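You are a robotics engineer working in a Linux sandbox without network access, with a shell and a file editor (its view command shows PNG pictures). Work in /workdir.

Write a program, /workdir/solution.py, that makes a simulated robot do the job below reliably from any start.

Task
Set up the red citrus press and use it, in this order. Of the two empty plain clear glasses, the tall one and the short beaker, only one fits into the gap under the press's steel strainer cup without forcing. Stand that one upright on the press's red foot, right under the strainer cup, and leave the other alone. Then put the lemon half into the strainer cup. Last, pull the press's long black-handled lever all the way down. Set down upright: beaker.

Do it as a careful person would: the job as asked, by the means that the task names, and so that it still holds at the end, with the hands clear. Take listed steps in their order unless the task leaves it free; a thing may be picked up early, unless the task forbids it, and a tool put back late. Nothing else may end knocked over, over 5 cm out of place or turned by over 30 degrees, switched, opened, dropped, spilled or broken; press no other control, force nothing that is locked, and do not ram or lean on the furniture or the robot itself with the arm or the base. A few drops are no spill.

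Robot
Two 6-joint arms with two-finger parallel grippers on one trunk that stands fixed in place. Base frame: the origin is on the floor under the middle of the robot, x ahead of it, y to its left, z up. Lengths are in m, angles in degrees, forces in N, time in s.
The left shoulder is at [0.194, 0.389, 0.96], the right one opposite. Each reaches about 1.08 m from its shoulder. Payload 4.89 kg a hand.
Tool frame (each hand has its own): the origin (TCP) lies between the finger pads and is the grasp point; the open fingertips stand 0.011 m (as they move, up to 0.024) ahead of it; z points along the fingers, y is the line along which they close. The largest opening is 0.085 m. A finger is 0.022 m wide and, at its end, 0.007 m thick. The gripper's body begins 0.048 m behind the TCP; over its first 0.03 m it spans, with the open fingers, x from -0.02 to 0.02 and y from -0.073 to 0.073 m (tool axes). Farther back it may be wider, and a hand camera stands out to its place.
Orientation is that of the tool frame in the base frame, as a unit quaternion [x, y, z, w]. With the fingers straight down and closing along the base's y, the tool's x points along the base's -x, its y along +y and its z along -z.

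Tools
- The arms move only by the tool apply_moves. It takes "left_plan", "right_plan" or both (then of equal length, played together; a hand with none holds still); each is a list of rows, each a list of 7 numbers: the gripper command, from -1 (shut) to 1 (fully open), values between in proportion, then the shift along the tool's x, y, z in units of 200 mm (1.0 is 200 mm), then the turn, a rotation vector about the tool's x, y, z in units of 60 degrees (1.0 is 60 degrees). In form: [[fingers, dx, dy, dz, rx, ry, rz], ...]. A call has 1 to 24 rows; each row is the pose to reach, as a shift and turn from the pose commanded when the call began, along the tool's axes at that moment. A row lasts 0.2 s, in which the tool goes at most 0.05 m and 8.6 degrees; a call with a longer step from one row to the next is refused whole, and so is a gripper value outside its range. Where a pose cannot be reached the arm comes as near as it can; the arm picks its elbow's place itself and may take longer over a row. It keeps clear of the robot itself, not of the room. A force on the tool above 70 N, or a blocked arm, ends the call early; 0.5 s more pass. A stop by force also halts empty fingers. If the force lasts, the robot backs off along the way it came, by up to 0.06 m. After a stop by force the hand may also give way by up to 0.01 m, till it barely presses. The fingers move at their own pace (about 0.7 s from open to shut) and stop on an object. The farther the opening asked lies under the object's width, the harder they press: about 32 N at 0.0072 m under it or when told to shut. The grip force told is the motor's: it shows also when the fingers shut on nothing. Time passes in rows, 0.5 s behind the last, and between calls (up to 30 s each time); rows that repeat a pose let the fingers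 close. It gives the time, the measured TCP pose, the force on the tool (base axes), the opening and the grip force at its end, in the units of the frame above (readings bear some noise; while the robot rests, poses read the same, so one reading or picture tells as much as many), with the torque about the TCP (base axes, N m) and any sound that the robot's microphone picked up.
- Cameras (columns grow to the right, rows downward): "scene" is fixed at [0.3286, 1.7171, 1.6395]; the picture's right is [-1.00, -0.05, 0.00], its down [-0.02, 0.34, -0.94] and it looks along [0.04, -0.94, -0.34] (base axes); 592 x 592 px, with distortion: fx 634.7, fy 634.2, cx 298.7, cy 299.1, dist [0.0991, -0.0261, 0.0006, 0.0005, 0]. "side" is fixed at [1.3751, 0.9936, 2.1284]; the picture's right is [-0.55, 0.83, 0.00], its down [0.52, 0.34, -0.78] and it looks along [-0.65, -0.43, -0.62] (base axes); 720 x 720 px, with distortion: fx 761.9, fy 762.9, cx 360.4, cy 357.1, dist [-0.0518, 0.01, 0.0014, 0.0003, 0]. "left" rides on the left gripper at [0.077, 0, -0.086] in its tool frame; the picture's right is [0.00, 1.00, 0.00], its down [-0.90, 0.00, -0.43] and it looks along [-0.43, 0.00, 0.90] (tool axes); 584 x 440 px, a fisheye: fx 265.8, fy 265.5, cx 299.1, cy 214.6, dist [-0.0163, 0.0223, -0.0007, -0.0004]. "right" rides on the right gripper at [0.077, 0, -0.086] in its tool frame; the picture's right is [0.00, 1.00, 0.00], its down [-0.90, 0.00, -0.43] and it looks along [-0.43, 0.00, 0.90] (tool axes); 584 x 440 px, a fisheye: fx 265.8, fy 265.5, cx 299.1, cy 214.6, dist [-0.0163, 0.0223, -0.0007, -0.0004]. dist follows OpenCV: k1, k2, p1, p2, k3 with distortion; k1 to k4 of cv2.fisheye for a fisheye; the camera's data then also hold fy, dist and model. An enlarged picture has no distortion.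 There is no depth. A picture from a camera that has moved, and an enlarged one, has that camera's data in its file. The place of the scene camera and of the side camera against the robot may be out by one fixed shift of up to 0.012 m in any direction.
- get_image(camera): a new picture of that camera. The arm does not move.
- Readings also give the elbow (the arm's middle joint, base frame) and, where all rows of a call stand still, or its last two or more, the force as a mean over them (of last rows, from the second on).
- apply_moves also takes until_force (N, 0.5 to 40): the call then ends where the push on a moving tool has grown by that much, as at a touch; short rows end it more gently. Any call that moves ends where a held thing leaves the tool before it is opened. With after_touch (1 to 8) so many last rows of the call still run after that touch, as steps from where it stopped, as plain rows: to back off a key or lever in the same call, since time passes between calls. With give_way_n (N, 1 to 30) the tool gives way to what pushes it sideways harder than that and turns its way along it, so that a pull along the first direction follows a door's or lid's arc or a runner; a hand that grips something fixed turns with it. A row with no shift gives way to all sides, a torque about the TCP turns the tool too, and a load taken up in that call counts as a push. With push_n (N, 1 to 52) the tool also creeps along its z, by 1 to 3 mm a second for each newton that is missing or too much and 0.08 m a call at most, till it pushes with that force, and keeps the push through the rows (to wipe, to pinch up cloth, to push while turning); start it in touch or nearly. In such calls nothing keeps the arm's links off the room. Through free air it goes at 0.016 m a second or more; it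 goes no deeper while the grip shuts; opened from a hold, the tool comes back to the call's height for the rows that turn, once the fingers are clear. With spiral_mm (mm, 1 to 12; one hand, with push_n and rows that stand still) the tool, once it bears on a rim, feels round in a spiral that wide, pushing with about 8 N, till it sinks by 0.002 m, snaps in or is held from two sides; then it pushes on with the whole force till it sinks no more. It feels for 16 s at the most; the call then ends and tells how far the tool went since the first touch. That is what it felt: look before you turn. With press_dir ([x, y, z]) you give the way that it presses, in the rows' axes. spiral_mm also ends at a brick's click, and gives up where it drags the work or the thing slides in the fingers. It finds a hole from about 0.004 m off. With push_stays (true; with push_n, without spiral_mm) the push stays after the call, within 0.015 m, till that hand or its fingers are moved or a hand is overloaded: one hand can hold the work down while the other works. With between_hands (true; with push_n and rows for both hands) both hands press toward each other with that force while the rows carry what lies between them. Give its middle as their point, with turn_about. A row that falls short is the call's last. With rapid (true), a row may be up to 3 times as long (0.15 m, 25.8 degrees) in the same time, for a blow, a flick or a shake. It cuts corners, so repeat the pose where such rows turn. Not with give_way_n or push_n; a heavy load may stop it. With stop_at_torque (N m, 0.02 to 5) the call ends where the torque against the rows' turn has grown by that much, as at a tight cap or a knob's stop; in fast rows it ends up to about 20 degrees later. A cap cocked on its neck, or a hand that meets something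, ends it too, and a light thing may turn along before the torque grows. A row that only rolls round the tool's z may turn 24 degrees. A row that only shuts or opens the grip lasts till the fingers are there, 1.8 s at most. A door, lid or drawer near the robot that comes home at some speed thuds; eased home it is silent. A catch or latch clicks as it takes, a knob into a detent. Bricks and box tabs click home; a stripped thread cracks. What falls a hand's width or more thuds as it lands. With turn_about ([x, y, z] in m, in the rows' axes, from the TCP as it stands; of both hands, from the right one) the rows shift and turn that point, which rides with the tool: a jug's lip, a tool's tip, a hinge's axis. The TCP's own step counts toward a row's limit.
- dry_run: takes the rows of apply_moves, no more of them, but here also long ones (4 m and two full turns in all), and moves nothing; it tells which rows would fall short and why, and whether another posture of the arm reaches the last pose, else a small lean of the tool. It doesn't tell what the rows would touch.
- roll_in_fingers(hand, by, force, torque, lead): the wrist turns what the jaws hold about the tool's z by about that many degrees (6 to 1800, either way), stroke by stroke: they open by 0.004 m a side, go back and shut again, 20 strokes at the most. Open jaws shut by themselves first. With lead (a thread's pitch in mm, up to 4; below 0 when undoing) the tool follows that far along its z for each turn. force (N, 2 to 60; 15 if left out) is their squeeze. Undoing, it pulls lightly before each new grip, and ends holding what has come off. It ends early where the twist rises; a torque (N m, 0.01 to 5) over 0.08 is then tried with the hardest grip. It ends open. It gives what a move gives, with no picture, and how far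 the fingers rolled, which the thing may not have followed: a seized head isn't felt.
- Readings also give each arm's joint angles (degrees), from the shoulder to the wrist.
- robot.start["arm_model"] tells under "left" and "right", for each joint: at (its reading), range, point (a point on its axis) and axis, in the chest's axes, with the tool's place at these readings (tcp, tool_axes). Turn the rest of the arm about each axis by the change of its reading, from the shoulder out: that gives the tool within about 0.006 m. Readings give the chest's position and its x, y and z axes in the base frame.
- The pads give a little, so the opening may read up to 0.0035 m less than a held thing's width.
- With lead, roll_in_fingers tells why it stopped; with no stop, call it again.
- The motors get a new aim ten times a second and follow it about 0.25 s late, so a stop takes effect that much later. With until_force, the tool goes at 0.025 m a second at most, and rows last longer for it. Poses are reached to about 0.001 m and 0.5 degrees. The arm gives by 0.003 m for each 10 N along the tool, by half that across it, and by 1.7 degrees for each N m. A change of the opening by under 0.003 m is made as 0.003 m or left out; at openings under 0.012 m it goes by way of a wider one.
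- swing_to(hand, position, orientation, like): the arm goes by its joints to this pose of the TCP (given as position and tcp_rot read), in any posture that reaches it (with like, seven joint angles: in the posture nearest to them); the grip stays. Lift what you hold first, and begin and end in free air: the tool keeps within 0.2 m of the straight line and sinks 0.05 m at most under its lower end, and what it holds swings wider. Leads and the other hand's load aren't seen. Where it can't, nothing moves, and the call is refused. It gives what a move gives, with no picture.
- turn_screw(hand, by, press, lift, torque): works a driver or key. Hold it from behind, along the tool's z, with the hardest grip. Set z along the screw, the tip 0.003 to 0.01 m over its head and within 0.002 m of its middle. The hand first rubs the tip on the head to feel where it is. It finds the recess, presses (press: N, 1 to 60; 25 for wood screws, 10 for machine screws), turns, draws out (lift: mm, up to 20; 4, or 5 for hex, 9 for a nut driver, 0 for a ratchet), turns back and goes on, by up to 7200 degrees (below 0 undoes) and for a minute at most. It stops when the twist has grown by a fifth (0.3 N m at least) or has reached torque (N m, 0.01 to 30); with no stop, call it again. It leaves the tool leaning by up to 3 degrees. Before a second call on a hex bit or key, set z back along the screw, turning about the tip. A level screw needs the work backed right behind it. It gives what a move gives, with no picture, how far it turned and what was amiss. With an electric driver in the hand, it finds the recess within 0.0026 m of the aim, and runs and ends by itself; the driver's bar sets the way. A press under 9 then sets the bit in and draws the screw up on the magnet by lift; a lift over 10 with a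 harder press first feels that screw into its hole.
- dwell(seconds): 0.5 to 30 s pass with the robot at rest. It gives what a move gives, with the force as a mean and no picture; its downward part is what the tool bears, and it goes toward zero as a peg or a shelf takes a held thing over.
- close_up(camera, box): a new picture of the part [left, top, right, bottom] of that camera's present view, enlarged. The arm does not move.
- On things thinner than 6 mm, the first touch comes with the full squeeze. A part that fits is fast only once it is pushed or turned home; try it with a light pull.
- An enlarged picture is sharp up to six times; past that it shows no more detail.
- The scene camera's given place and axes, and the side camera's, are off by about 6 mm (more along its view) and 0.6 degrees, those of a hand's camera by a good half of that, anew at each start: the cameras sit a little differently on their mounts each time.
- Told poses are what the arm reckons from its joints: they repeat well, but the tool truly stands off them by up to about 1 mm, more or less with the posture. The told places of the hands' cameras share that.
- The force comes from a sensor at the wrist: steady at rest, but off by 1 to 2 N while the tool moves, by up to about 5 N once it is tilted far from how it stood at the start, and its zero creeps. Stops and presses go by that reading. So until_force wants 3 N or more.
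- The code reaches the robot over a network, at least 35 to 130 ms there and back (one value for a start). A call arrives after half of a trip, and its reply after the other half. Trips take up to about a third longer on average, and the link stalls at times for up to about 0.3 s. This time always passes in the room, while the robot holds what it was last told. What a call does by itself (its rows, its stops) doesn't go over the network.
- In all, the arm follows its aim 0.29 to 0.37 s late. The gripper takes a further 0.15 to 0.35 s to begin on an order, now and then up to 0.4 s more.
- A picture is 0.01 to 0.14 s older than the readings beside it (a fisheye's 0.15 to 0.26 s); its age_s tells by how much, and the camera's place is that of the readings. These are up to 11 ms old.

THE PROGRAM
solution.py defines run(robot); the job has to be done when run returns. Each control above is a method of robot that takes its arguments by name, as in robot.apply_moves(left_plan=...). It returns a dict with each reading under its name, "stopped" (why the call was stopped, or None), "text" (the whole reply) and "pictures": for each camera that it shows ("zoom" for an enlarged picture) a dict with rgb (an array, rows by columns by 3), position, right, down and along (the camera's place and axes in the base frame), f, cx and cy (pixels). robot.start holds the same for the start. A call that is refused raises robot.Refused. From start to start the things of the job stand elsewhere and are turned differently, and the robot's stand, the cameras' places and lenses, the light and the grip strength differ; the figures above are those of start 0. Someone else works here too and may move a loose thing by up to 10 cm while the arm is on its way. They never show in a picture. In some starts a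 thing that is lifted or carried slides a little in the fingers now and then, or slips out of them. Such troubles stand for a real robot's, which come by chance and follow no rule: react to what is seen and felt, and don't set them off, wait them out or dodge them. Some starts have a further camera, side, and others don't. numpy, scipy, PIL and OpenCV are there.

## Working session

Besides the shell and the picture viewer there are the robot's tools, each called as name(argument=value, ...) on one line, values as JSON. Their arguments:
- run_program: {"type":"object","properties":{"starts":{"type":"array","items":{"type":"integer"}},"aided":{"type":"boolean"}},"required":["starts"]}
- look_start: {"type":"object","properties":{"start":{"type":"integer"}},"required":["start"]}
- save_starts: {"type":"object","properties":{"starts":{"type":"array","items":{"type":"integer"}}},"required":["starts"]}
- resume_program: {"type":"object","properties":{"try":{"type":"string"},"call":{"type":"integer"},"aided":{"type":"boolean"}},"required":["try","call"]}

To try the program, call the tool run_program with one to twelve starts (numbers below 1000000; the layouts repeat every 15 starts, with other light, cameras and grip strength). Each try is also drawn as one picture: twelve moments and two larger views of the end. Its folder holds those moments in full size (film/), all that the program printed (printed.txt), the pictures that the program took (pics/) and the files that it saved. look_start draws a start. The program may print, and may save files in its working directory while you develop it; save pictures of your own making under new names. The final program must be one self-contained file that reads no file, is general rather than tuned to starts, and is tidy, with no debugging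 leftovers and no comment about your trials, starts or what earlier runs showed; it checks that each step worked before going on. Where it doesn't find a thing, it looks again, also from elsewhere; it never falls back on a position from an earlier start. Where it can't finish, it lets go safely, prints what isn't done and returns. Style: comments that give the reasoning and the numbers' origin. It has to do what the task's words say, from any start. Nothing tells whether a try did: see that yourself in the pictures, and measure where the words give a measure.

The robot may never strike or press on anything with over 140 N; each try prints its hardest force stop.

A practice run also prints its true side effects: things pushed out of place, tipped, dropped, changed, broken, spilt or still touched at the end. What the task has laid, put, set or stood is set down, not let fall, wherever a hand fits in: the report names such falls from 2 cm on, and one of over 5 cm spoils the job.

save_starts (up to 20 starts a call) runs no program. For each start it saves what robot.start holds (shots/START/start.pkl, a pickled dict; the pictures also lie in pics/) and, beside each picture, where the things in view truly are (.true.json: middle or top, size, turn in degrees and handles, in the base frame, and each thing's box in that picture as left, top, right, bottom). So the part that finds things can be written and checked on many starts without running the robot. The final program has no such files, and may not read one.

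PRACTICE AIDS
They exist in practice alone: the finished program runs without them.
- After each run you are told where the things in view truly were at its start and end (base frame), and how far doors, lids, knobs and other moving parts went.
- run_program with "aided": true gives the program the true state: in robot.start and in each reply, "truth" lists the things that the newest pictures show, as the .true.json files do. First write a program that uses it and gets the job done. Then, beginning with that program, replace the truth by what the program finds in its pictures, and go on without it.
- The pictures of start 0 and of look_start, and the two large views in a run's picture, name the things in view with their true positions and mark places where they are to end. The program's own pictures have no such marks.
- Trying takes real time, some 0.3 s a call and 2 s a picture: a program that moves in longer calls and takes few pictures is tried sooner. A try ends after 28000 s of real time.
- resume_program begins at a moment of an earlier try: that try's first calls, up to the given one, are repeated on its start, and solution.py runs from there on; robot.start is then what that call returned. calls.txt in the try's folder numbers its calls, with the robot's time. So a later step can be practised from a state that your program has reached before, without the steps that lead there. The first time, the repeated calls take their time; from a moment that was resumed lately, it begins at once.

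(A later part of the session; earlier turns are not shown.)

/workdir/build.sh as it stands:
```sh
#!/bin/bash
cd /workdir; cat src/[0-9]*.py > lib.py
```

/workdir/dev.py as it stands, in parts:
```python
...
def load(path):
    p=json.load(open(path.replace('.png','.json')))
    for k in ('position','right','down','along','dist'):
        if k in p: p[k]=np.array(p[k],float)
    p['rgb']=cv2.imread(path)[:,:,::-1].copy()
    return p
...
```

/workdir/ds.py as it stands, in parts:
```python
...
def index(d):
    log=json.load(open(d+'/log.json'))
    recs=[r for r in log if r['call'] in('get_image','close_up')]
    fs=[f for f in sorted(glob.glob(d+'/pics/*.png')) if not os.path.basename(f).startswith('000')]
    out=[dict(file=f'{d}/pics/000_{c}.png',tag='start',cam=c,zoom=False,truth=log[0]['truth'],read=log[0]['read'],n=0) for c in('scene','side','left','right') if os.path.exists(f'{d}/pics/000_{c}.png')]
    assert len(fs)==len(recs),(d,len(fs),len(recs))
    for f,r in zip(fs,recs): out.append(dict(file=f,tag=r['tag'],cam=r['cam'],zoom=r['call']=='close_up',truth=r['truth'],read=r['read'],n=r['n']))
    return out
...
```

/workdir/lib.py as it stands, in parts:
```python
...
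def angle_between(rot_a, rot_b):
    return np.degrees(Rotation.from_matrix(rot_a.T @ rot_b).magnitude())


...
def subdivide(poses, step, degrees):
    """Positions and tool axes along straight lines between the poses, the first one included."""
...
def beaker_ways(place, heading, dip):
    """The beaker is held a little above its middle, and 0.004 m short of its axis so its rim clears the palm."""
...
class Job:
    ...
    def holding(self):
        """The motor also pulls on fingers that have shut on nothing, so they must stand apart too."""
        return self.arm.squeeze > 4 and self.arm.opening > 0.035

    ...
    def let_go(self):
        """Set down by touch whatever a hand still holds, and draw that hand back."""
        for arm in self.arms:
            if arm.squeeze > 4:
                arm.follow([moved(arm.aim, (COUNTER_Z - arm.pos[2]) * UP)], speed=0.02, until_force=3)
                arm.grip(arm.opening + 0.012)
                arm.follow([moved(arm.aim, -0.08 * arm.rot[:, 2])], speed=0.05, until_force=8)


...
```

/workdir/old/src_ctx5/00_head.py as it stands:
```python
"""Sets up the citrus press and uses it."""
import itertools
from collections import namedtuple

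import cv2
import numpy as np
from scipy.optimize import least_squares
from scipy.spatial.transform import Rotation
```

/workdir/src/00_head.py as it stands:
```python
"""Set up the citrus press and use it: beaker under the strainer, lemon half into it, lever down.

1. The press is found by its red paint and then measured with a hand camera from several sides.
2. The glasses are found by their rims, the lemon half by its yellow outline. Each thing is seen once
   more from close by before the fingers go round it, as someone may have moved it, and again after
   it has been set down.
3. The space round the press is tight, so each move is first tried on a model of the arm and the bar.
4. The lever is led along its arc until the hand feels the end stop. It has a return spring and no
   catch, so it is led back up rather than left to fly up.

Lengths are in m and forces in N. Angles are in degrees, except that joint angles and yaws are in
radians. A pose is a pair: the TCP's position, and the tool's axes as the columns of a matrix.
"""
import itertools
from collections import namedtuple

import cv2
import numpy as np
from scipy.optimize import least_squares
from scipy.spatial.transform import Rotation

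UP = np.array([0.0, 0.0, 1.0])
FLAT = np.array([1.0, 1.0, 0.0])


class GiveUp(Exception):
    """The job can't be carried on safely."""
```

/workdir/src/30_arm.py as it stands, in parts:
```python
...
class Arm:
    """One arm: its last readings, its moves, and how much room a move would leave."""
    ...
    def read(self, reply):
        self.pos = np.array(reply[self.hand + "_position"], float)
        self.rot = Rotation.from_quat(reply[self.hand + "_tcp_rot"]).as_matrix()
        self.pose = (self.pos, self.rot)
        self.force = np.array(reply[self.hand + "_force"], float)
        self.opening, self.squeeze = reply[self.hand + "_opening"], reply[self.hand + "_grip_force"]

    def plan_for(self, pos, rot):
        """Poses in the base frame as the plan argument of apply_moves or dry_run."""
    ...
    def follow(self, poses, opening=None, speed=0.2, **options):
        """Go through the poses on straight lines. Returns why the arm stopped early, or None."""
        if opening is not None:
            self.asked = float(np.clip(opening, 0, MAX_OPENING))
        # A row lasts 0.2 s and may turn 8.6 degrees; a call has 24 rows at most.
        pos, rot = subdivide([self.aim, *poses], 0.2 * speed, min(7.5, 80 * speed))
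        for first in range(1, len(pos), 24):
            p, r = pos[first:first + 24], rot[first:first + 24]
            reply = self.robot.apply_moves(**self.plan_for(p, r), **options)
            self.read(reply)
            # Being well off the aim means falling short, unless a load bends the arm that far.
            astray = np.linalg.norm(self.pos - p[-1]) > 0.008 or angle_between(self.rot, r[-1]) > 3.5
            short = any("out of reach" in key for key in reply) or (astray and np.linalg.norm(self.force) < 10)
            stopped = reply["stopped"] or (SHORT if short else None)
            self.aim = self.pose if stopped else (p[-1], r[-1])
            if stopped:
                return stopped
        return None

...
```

```bash
cd /workdir && python3 rep.py 026; grep -n "INJ" -B6 -A32 runs/026_start1501/log.txt | cut -c1-210 | sed "s/('lemon.*//"
```

```text
1501(1) l.97 S[l1.0,b0.4,tFalse] b.53 INJ [0.011 0.004 0.   ] b.61 | b.72 BAN l.97 S[l0.9,t4.2,b2.5] NOPLAN l.97 S[l0.9,t4.2] b.64 NOPLAN l.97 S[l0.9,t4.2] b.58 NOPLAN l.97 S[l0.9,b2.5,t4.2] NOPLAN l.97 S[l0.9,t4.2] b.60 NOPLAN l.97 S[l0.9,t4.2] b.60 NOPLAN l.97 S[l0.9,t4.2] b.61 NOPLAN l.97 S[l0.9,t4.2,b0.8] NOPLAN off 30/529 S30 F3 min100.0
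1507(7) l.98 S[l2.0,b0.8,t2.0] b.77 | l.98 S[l1.6,b1.5,t0.1] b.72 INJ [-0.006  0.01   0.   ] b.61 | b.63 b.63 | l.98 S[b1.3,l2.0,t2.0] l?.13 | l.97 S[b1.3,l1.9,t0.1] l.98 l.84 | b.60 right(0,0,1)False right(0,-20,1)True off 2/3 S32 F31 min-0.0
3004(4) l.98 S[l3.8,b3.4,tFalse] b.67 INJ [-0.022 -0.003  0.   ] b.60 | b.52 b.59 | l.98 S[b1.7,l4.3,t3.8] l.98 l.88 | b.61 left(0,-20,1)True off 1/2 S39 F38 min0.0
3012(12) l.99 S[l1.4,b3.2,t3.8] b.62 INJ [0.002 0.022 0.   ] b.55 | b.56 b.60 | l.98 S[b0.9,l2.7,t3.8] l.98 LOST LEMON HALF l?.28 l?.26 l?.38 | l.99 S[b0.9,l1.8,t3.8] l.99 l.94 | b.60 right(0,-20,1)True off 1/2 S32 F43 min-0.0
4502(2) l.98 S[l0.4,b1.3,tFalse] b.69 INJ DROP LOST BEAKER b?.13 b?.13 b?.15 | l.97 S[l1.5,b0.3,t2.2] b.57 b.61 | l.98 S[b0.3,l0.4,t2.2] l.98 l.95 | b.65 left(-15,0,1)True off 1/2 S42 F47 min-0.0
6005(5) l.99 S[l1.0,b2.7,tFalse] b.59 INJ DROP LOST BEAKER b?.13 b?.15 b?.19 | l.98 S[l0.5,b0.3,t4.2] b.52 b.66 | l.98 S[b0.6,l2.7,t3.5] l.97 l.83 | b.66 right(0,-20,1)True off 1/2 S38 F36 min-0.0
7503(3) l.98 S[l1.3,b0.2,tFalse] b?.14 | l.98 S[l0.4,b0.3,t3.3] b.62 b.56 | l.98 S[b1.1,l1.3,t3.3] l.96 LOST LEMON HALF l?.28 l?.30 l?.36 | l.93 S[b1.1,l2.7,t3.3] l.94 l.95 | b.54 left(-15,0,1)True off 0/1 S33 F38 min-0.0
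9006(6) l.97 S[l1.0,b2.0,t2.7] b.62 b.65 | l.97 S[b1.0,l2.7,t2.7] l.97 INJ DROP LOST LEMON HALF l.95 | b.65 right(0,-20,1)True off 2/10 S22 F46 min0.0
10508(8) l.98 S[l1.5,b0.7,t3.0] b.56 INJ DROP off 146/476 S23 F3 min100.0
20-56 56.1 bring/move/move/carry/follow l [0.7269, -0.0448, 0.974] F [-5.2, 1.3, 1.3] o 0.0647 29.6   ('juice', 0.725, -0.049, 0.968, 0) 
21-57 57.5 bring/move/move/carry/follow l [0.7129, -0.0828, 0.9683] F [-5.2, 1.5, 0.6] o 0.0647 30.3   ('juice', 0.711, -0.087, 0.962, 0) 
22-58 59.2 bring/move/move/carry/set_down/set_down/follow l [0.7127, -0.0827, 0.9603] F [-5.2, 1.6, 2.7] o 0.0647 29.8 stopped in row 6 (left hand): the force on the tool changed by as much as was asked; the co
23-59 60.5 bring/move/move/carry/set_down/set_down/grip/follow l [0.7127, -0.0827, 0.9603] F [-5.2, 1.3, 2.5] o 0.0853 0.1   ('juice', 0.711, -0.087, 0.955, 0) 
24-60 62.6 bring/move/move/carry/set_down/set_down/withdraw/follow l [0.7452, 0.0059, 0.9661] F [-5.5, 0.9, 1.8] o 0.0853 0.1   ('juice', 0.711, -0.087, 0.955, 0) 
25-61 64.9 bring/move/move/carry/set_down/set_down/withdraw/follow l [0.7508, 0.0217, 1.1096] F [-1.6, 0.7, 1.1] o 0.0853 0.1   ('juice', 0.711, -0.087, 0.955, 0) 
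26:   # INJ [0.011 0.004 0.   ]
27-62 67.2 bring/move/move/carry/set_down/check/look/travel/follow l [0.6765, -0.0252, 1.0991] F [-2.3, -0.5, 0.2] o 0.0853 0.1   ('juice', 0.711, -0.087, 0.955, 0) 
28-   # spot beaker [ 0.7119 -0.0864  0.912 ] 0.613
29-   # move True
30-   # plan beaker (-110, -110, 2) [ 0.7003 -0.0896  0.912 ]
31-66 71.8 bring/move/move/travel/follow l [0.751, 0.0213, 1.1103] F [-1.5, -0.3, 0.6] o 0.0853 0.1   ('juice', 0.711, -0.087, 0.955, 0) 
32-68 73.2 bring/move/move/follow l [0.751, 0.0211, 1.067] F [-1.5, 0.7, 1.2] o 0.0853 0.0   ('juice', 0.711, -0.087, 0.955, 0) 
33-   # spot beaker [ 0.7122 -0.0855  0.912 ] 0.721
34-72 83.1 bring/move/move/follow l [0.7136, -0.0813, 0.9601] F [-4.7, 1.4, 2.1] o 0.0853 0.0   ('juice', 0.686, -0.107, 0.955, 0) 
35-73 84.4 bring/move/move/take/grip/follow l [0.7135, -0.0813, 0.96] F [-4.8, 1.6, 1.7] o 0.056 0.0   ('juice', 0.695, -0.12, 0.955, 0) 
36-74 85.7 bring/move/move/grip/follow l [0.7135, -0.0813, 0.96] F [-4.7, 1.8, 1.3] o 0.0853 0.1   ('juice', 0.695, -0.12, 0.955, 0) 
37-75 87.8 bring/move/move/withdraw/follow l [0.7459, 0.0053, 0.966] F [-5.7, 1.1, 1.1] o 0.0853 0.0   ('juice', 0.695, -0.12, 0.955, 0) 
38-76 90.1 bring/move/move/withdraw/follow l [0.7511, 0.0213, 1.1099] F [-2.0, -0.5, 0.2] o 0.0853 0.0   ('juice', 0.695, -0.12, 0.955, 0) 
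39-   # move False
40-77 94.9 bring/find/survey/survey/look/travel/follow l [0.66, 0.0652, 1.3169] F [-0.1, -0.9, -1.1] o 0.0853 0.1   ('juice', 0.695, -0.12, 0.955, 0) 
41-   # spot lemon half [0.8923 0.4035 0.922 ] 0.971
42-89 102.3 bring/find/survey/survey/look/travel/follow l [0.6917, 0.131, 1.3002] F [-0.3, 0.0, 0.0] o 0.0853 0.0   ('juice', 0.695, -0.12, 0.955, 0) 
43-98 109.0 bring/find/survey/survey/look/travel/follow l [0.6813, 0.2308, 1.3171] F [-0.5, -0.7, 0.1] o 0.0853 0.0   ('juice', 0.695, -0.12, 0.955, 0) 
44-107 115.3 bring/find/survey/survey/look/travel/follow l [0.7348, 0.2715, 1.3167] F [-1.1, 0.0, 0.4] o 0.0853 0.1   ('juice', 0.695, -0.12, 0.955, 0) 
45-   # board [0.1502 0.426  0.    ] 2.949 1
46-   # survey ('lemo', [0.892, 0.404, 0.922], 0.9) ('tall', [1.058, 0.301, 0.9], 4.2) ('beak', [0.694, -0.118, 0.912], 2.5)
47-   # plan beaker None None
48-116 140.8 bring/find/survey/survey/look/travel/follow l [0.6601, 0.0653, 1.3171] F [0.4, 0.2, -1.2] o 0.0853 0.1   ('juice', 0.695, -0.12, 0.955, 0) 
49-   # spot lemon half [0.8923 0.4035 0.922 ] 0.97
50-128 148.3 bring/find/survey/survey/look/travel/follow l [0.6922, 0.1307, 1.2999] F [-0.2, -0.6, -0.2] o 0.0853 0.0   ('juice', 0.695, -0.12, 0.955, 0) 
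51-137 155.1 bring/find/survey/survey/look/travel/follow l [0.6813, 0.2305, 1.3166] F [-0.4, -0.4, 0.2] o 0.0853 0.0   ('juice', 0.695, -0.12, 0.955, 0) 
52-146 161.6 bring/find/survey/survey/look/travel/follow l [0.7348, 0.2715, 1.317] F [-1.0, -0.5, 0.8] o 0.0853 0.1   ('juice', 0.695, -0.12, 0.955, 0) 
53-   # board [0.1502 0.426  0.    ] 2.949 1
54-   # survey ('lemo', [0.892, 0.403, 0.922], 0.9) ('tall', [1.058, 0.301, 0.9], 4.2)
55-155 169.7 bring/find/check/look/travel/follow l [0.6769, -0.0254, 1.0985] F [-1.0, 1.2, 0.5] o 0.0853 0.0   ('juice', 0.695, -0.12, 0.955, 0) 
56-   # spot beaker [ 0.6954 -0.12    0.912 ] 0.637
57-   # plan beaker None None
58-159 191.9 bring/find/survey/survey/look/travel/follow l [0.6597, 0.0655, 1.3173] F [0.2, -0.6, -0.8] o 0.0853 0.2   ('juice', 0.695, -0.12, 0.955, 0) 
```

```bash
cd /workdir && grep "work_lever" runs/026_start1507/log.txt | cut -c1-330 | sed "s/('juice.*0) / /; s/pull_lever.work_lever.work_lever.//" | head -40; cat runs/026_start1501/calls.txt | sed -n 66,74p | cut -c1-200
```

```text
189 244.6 grip/follow r [0.6215, 0.2986, 1.415] F [4.5, 0.7, -2.5] o 0.0265 31.7    99.7
190 250.3 follow r [0.4363, 0.484, 1.3227] F [3.4, -4.2, -4.8] o 0.0265 31.8    41.3
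191 253.5 follow r [0.3905, 0.5296, 1.1957] F [3.8, -5.5, -2.9] o 0.0265 31.4    12.4
192 256.7 follow r [0.3864, 0.5339, 1.1566] F [2.4, -6.5, -3.1] o 0.0265 31.9  ['heard: thud']  4.4
193 258.5 follow r [0.3861, 0.5345, 1.1444] F [2.3, -5.4, 1.4] o 0.0265 31.5    2.0
194 259.7 follow r [0.386, 0.5345, 1.1419] F [3.7, -3.4, 4.9] o 0.0265 31.9    1.5
195 260.7 follow r [0.386, 0.5346, 1.141] F [3.6, -2.1, 8.6] o 0.0265 32.2    1.3
196 262.7 follow r [0.3866, 0.5337, 1.1587] F [4.0, -9.9, -3.4] o 0.0265 31.6    4.9
197 268.3 follow r [0.4958, 0.425, 1.3892] F [-2.9, -8.1, -7.1] o 0.0265 32.1    62.9
198 271.3 follow r [0.5876, 0.3335, 1.4207] F [-3.6, -6.1, -2.2] o 0.0265 31.9    89.8
204 284.8 grip/follow r [0.6249, 0.3004, 1.4123] F [4.6, 2.5, -2.0] o 0.0265 31.2    99.9
205 290.4 follow r [0.4398, 0.486, 1.3199] F [5.3, -8.4, -7.7] o 0.0265 31.9    41.0
206 293.6 follow r [0.3952, 0.5308, 1.1938] F [6.0, -12.6, -4.6] o 0.0265 32.4    12.1
207 296.8 follow r [0.391, 0.5347, 1.1552] F [6.5, -12.7, -2.5] o 0.0265 32.4  ['heard: thud']  4.2
208 298.6 follow r [0.3907, 0.535, 1.1431] F [7.9, -12.1, 3.2] o 0.0265 31.5    1.7
209 299.8 follow r [0.391, 0.535, 1.1409] F [9.0, -9.4, 6.5] o 0.0265 31.7    1.3
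210 300.8 follow r [0.3907, 0.5349, 1.1403] F [8.9, -9.0, 9.4] o 0.0265 31.6    1.2
211 301.8 follow r [0.3908, 0.5353, 1.1393] F [8.6, -8.6, 12.2] o 0.0265 32.5    1.0
212 302.8 follow r [0.3906, 0.5354, 1.1386] F [8.9, -7.2, 15.9] o 0.0265 31.8    0.8
213 303.8 follow r [0.3907, 0.5351, 1.1378] F [10.9, -4.3, 19.3] o 0.0265 32.1    0.7
214 304.8 follow r [0.3907, 0.535, 1.1366] F [10.7, -3.5, 21.2] o 0.0265 32.5    0.4
215 305.8 follow r [0.3905, 0.5351, 1.1354] F [11.7, -2.6, 22.3] o 0.0269 31.9    0.2
216 306.9 follow r [0.3908, 0.5353, 1.1343] F [13.0, -0.7, 26.5] o 0.0269 31.4    -0.0
217 307.9 follow r [0.3908, 0.5352, 1.1343] F [12.3, -0.6, 29.5] o 0.0269 32.0    -0.0
219 314.9 follow r [0.3914, 0.5341, 1.1648] F [6.6, -12.5, -3.5] o 0.0265 31.7    6.1
220 320.5 follow r [0.5037, 0.4221, 1.39] F [1.5, -3.0, -6.2] o 0.0265 31.8    64.4
221 323.5 follow r [0.5971, 0.3287, 1.4177] F [4.5, 1.7, 1.5] o 0.0265 32.3    91.9
222 326.8 follow r [0.6235, 0.3024, 1.414] F [5.2, 1.6, 1.6] o 0.0265 31.9    99.4
66 71.8 s apply_moves
67 71.8 s dry_run
68 73.2 s apply_moves
69 74.2 s dwell
70 74.3 s get_image
71 74.4 s close_up
72 83.1 s apply_moves
73 84.4 s apply_moves
74 85.7 s apply_moves
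```

```bash
cd /workdir && python3 - <<'E'
p='src/30_arm.py'; s=open(p).read()
a=s[s.index("            # Being well off the aim"):s.index("            stopped = reply[")]
b='''            # An empty hand that is well off its aim has fallen short too; a loaded one is merely bent aside.
            astray = np.linalg.norm(self.pos - p[-1]) > 0.008 or angle_between(self.rot, r[-1]) > 3.5
            short = any("out of reach" in key for key in reply) or (astray and not self.gripping)
'''
s=s.replace(a,b).replace('''reply[self.hand + "_grip_force"]
''','''reply[self.hand + "_grip_force"]
        self.gripping = self.squeeze > 4  # idle, the motor reads under 1 N
''')
open(p,'w').write(s)
p='src/60_job.py'; s=open(p).read()
s=s.replace("self.arm.squeeze > 4 and","self.arm.gripping and").replace("if arm.squeeze > 4:","if arm.gripping:")
open(p,'w').write(s)
E
./build.sh; cat > solution.py <<'E'
import sys; sys.path.insert(0,'/workdir')
import numpy as np, lib, pickle, json
from lib import *
def run(robot):
    rd=json.load(open('/workdir/runs/026_start1501/log.json'))[70]['read']
    st=pickle.load(open('/workdir/shots/1/start.pkl','rb')); st.update(rd)
    class R:
        start=st
        def apply_moves(s,**k): s.r=robot.apply_moves(**k); return s.r
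    r=R(); arm=Arm(r,'left')
    way=list(beaker_ways(np.array([0.7122,-0.0855,0.912]),-110,32))[2]
    pos,rot=subdivide([arm.aim,*way.poses[2:]],0.02,7)
    for p,q in list(zip(pos,rot))[1:]:
        arm.follow([(p,q)],speed=0.06); print(arm.pos,arm.force,[t['centre'] for t in r.r['truth'] if 'beaker' in t['name']])
        robot.get_image(camera='left')
E
```

```text
(no output)
```

resume_program(try="026_start1501", call=71, aided=true)

```text
start 1501: the program ran to its end; ended at 87 s after 22 calls; force stops 0; side effects: none; picture: runs/027_start1501/film.png
truly, at the start (base frame, m): juice beaker middle [0.662, 0.078, 0.943], turned 159.0 degrees; foot of the press top [0.7, -0.09, 0.912], turned 0.0 degrees; lemon half middle [0.893, 0.403, 0.94], turned 91.0 degrees; press's strainer top [0.7, -0.09, 1.075], turned 0.0 degrees; press lever middle [0.7, -0.201, 1.298], turned to 100.0 degrees (shut 100.0, open 0.0); syrup pump middle [0.865, -0.101, 1.094], slid to -0.0 (shut 0.0, open 0.013)
truly, at the end (base frame, m): juice beaker middle [0.686, -0.107, 0.955], turned -177.0 degrees; foot of the press top [0.7, -0.09, 0.912], turned 0.0 degrees; lemon half middle [0.893, 0.403, 0.94], turned 91.0 degrees; press's strainer top [0.7, -0.09, 1.075], turned 0.0 degrees; press lever middle [0.7, -0.201, 1.298], turned to 100.0 degrees (shut 100.0, open 0.0); sugar syrup bottle middle [0.865, -0.12, 0.981], turned 180.0 degrees; syrup pump middle [0.865, -0.101, 1.094], slid to -0.0 (shut 0.0, open 0.013); lemon juice bottle middle [0.99, -0.09, 0.986], turned 170.0 degrees; lid middle [0.99, -0.09, 1.066], turned 170.0 degrees; gin bottle middle [1.015, -0.235, 1.021], turned 175.0 degrees; lid middle [1.015, -0.235, 1.136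], turned 175.0 degrees; coil strainer middle [1.149, -0.022, 0.916], turned 68.0 degrees; blackberry liqueur bottle middle [1.125, -0.235, 1.011], turned -174.0 degrees; wooden board middle [0.852, 0.335, 0.911], turned 3.0 degrees; top bar drawer unit drawer middle [1.005, 0.205, 0.777], slid to 0.0 (shut 0.0, open 0.475)
truly, parts that move: press lever turns from 100 (shut) to 0 (open) degrees: 100 at the start, 100 to 100 on the way, 100 at the end; syrup pump slides from 0 (shut) to 13 (open) mm: -0 at the start, -0 to -0 on the way, -0 at the end; top bar drawer unit drawer slides from 0 (shut) to 475 (open) mm: 0 at the start, 0 to 0 on the way, 0 at the end
[0.7503 0.019  1.05  ] [-2.5  0.3  1.7] [[0.711, -0.087, 0.955]]
[0.749  0.0161 1.0341] [-2.5  1.   1.8] [[0.711, -0.087, 0.955]]
[0.7482 0.0139 1.0169] [-3.   0.9  1.4] [[0.686, -0.07, 0.955]]
[0.7476 0.0119 1.    ] [-3.8  0.8  2. ] [[0.686, -0.07, 0.955]]
[0.7467 0.0083 0.9824] [-4.   1.4  1.6] [[0.686, -0.07, 0.955]]
[0.7462 0.0059 0.9659] [-5.6  1.1  2.4] [[0.686, -0.07, 0.955]]
[ 0.7389 -0.0115  0.9651] [-5.1  1.2  1.6] [[0.686, -0.07, 0.955]]
[ 0.7326 -0.0291  0.9636] [-4.7  1.8  1.9] [[0.686, -0.07, 0.955]]
[ 0.7261 -0.0462  0.9616] [-5.1  2.   2.2] [[0.685, -0.077, 0.955]]
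[ 0.7201 -0.064   0.9608] [-5.   1.7  2.1] [[0.685, -0.093, 0.955]]
[ 0.7134 -0.0814  0.9596] [-4.6  2.1  1.6] [[0.686, -0.107, 0.955]]
```

```bash
cd /workdir && ls && wc -l src/* && cat src/00_head.py src/10_kin.py src/20_world.py src/30_arm.py
```

```text
__pycache__
build.sh
dev.py
devsol.py
ds.py
exp1.py
exp2.py
exp3.py
feas.py
feas2.py
inject.py
lay.pkl
lay.py
lib.py
mont.py
mounts.pkl
old
pics
rep.py
runs
shots
solution.py
spy.py
src
start0
summ.py
t1.py
t10.py
t11.py
t12.py
t13.py
t14.py
t15.py
t2.py
t3.py
t4.py
t5.py
t6.py
t7.py
t8.py
t9.py
v
     27 src/00_head.py
    117 src/10_kin.py
     62 src/20_world.py
    246 src/30_arm.py
    245 src/40_vision.py
    131 src/50_plan.py
    476 src/60_job.py
      0 src/__pycache__
   1304 totalwc: src/__pycache__: Is a directory
```

```bash
cd /workdir && cat src/50_plan.py
```

```text
# ---------------------------------------------------------------------------------------------------
# Planning the moves
# ---------------------------------------------------------------------------------------------------

# Things are located to about 0.002 m: twice that is the least gap to plan with, and five times is ample.
LEAST, AMPLE = 0.004, 0.010
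ABOVE_Z = 1.11  # a TCP at this height has its fingertips well above the clutter

# At 32 degrees the hand just fits in under the strainer while its camera stays off the counter. Steeper
# grips only serve to move the beaker out of a tight spot first. The lemon is best taken from above.
BEAKER_DIP, STEEP_BEAKER_DIPS, LEMON_DIPS = 32, (55, 75), (70, 55, 43)
OPEN_FOR = {BEAKER: MAX_OPENING, LEMON: 0.08}
LET_GO = {BEAKER: MAX_OPENING, LEMON: 0.062}  # no wider, as the fingers are then inside the cup
# Far out on the handle the pull is least; the 0.022 m fingers still lie well inside its end.
LEVER_GRASP = 0.285

# A way leads down to a grasp by four poses: above the clutter, looking at the thing, near it, round it.
Way = namedtuple("Way", "cost heading poses")
Plan = namedtuple("Plan", "pick carry put")
# How the hand lies on the handle: swung round it (0: pointing along the press's x), leaning toward the
# pivot, and with its camera to the one side or the other.
Hold = namedtuple("Hold", "swing lean flip")


def viewpoint(target, heading, elevation, distance):
    """The pose for looking at a target, which then shows 9 degrees above the picture's middle, off the fingers."""
    rot = tool_rot(heading, elevation + CAMERA_TILT - 9)
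    return target - distance * tool_rot(heading, elevation)[:, 2] - rot @ CAMERA, rot


def from_above(poses):
    return [moved(poses[0], max(ABOVE_Z - poses[0][0][2], 0.01) * UP), *poses]


def beaker_ways(place, heading, dip):
    """The beaker is held a little above its middle, and 0.004 m short of its axis so its rim clears the palm."""
    ahead = level(heading)
    grasp = (place + (0.048 if dip == BEAKER_DIP else 0.06) * UP - 0.004 * ahead, tool_rot(heading, dip))
    # The rim shows best from steeply above. Under the strainer, only a way in from the side is open.
    for cost, back, height, looking_dip, near in ((0, 0.015, 0.123, 70, 0.03), (0.002, 0.015, 0.123, 55, 0.03),
                                                  (0.008, 0.11, 0.155, 70, 0.006)):
        looking = (place + height * UP - (back + 0.004) * ahead, tool_rot(heading, looking_dip))
        yield Way(cost, heading, from_above([looking, moved(grasp, near * UP - 0.85 * back * ahead), grasp]))


def lemon_ways(place, heading, dip):
    """The lemon is widest at its cut face, so the fingertips go down to 0.003 m above what it lies on."""
    rot = tool_rot(heading, dip)
    lowest = rot @ [0.011, 0, 0.019]  # half a finger's width, and the tips' lead when they hold the lemon
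    grasp = (place + (0.003 - lowest[2]) * UP, rot)
    looking = moved(grasp, 0.055 * UP - 0.015 * level(heading))
    yield Way(0, heading, from_above([looking, moved(grasp, 0.035 * UP), grasp]))


def beaker_carries(pick, put):
    """Low, in case it slips, and sinking as it nears the spout, under which it has 0.025 m of headroom."""
    start, end, ahead = pick.poses[-1], put.poses[-1], level(put.heading)
    for lift, run_up in itertools.product((0.02, 0.04), (0.12, 0.09)):
        yield [moved(start, lift * UP), moved(end, max(0.02, lift - 0.012) * UP - run_up * ahead),
               moved(end, 0.014 * UP - 0.04 * ahead), moved(end, 0.008 * UP)]
    yield [moved(start, 0.008 * UP), moved(end, 0.008 * UP)]  # a mere shift on the foot


def lemon_carries(pick, put, press):
    """Low, in case it slips, to beside the press; then up and in, 0.022 m over the cup's rim."""
    lifted, over = moved(pick.poses[-1], 0.028 * UP), moved(put.poses[-1], 0.032 * UP)
    for side in (90, 120, 60, 150):
        out = level(np.degrees(press.yaw) + side)
        yield [lifted, (over[0] * FLAT + 0.15 * out + lifted[0][2] * UP, over[1]), moved(over, 0.12 * out), over]
    yield [lifted, moved(lifted, (over[0][2] - lifted[0][2]) * UP), over]  # straight up, where no low way is free


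def held_spheres(name, place, grasp):
    """A held thing as small balls along its wall, in the form of hand_spheres."""
    wall = [(RADIUS[name] - 0.008) * level(angle) + z * UP
            for angle in range(0, 360, 30) for z in np.linspace(0.008, HEIGHT[name] - 0.008, 3)]
    return np.column_stack([(place + np.array(wall) - grasp[0]) @ grasp[1], np.full(len(wall), 0.008)])


def plan_move(arm, room, press, name, source, target, dip, banned):
    """The roomiest way to take a thing from source to target, or None. Both things are round: any heading will do."""
    def usable(end, place, opening):
        # The last 0.02 m lie inside the cup, which the model takes as solid.
        hollow = (0.02 if place[2] > SPOUT_Z else 0.0) * UP
        for heading in range(-180, 180, 10):
            ways = (beaker_ways if name == BEAKER else lemon_ways)(place, heading, dip)
            rated = [(min(arm.clearance([*way.poses[:-1], moved(way.poses[-1], hollow)], room, opening), AMPLE), way)
                     for way in ways if (end, heading) not in banned]
            rated = [(free, way) for free, way in rated if free >= LEAST]
            if rated:
                yield max(rated, key=lambda option: option[0] - option[1].cost)

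    def rating(pair):
        (pick_free, pick), (put_free, put) = pair
        turning = abs((pick.heading - put.heading + 180) % 360 - 180)
        return pick_free + put_free - pick.cost - 0.001 * turning / 50  # 0.001 m of room is worth 50 degrees

    picks = list(usable("pick", source, OPEN_FOR[name]))
    pairs = itertools.product(picks, usable("put", target, LET_GO[name]) if picks else [])
    best, most = None, LEAST
    for (pick_free, pick), (put_free, put) in sorted(pairs, key=rating, reverse=True)[:80]:
        enough = min(pick_free, put_free, 0.0075)  # the beaker itself passes only 0.008 m over the foot
        held = held_spheres(name, source, pick.poses[-1])
        for carry in beaker_carries(pick, put) if name == BEAKER else lemon_carries(pick, put, press):
            if enough > most:
                free = min(arm.clearance(carry, room, 2 * RADIUS[name], held), enough)
                if free > most:
                    best, most = Plan(pick, carry, put), free
    return best


def lever_pose(press, hold, angle, back=0.0):
    """The hand on the handle, or back from it. Unswung, a finger pad pushes it square on, needing no friction."""
    along, ahead = lever_axes(angle)
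    side = np.cos(np.radians(hold.swing)) * level(0) + np.sin(np.radians(hold.swing)) * ahead
    z = np.cos(np.radians(hold.lean)) * side - np.sin(np.radians(hold.lean)) * along
    y = hold.flip * np.cross(along, side)
    return press.to_base(PIVOT + LEVER_GRASP * along - back * z), press.rot @ np.stack([np.cross(y, z), y, z], 1)


def lever_arc(press, hold, first, last):
    """Poses after the first angle up to the last; chords of 2.5 degrees leave the arc by under 0.0001 m."""
    return [lever_pose(press, hold, angle) for angle in np.linspace(first, last, int(abs(last - first) / 2.5) + 2)[1:]]


def lever_path(press, hold):
    """In from 0.1 m back, and down. The aim goes past level, since the arm gives under the load."""
    way_in = [lever_pose(press, hold, LEVER_UP, back) for back in (0.1, 0.0)]
    return way_in + lever_arc(press, hold, LEVER_UP, -4)
```

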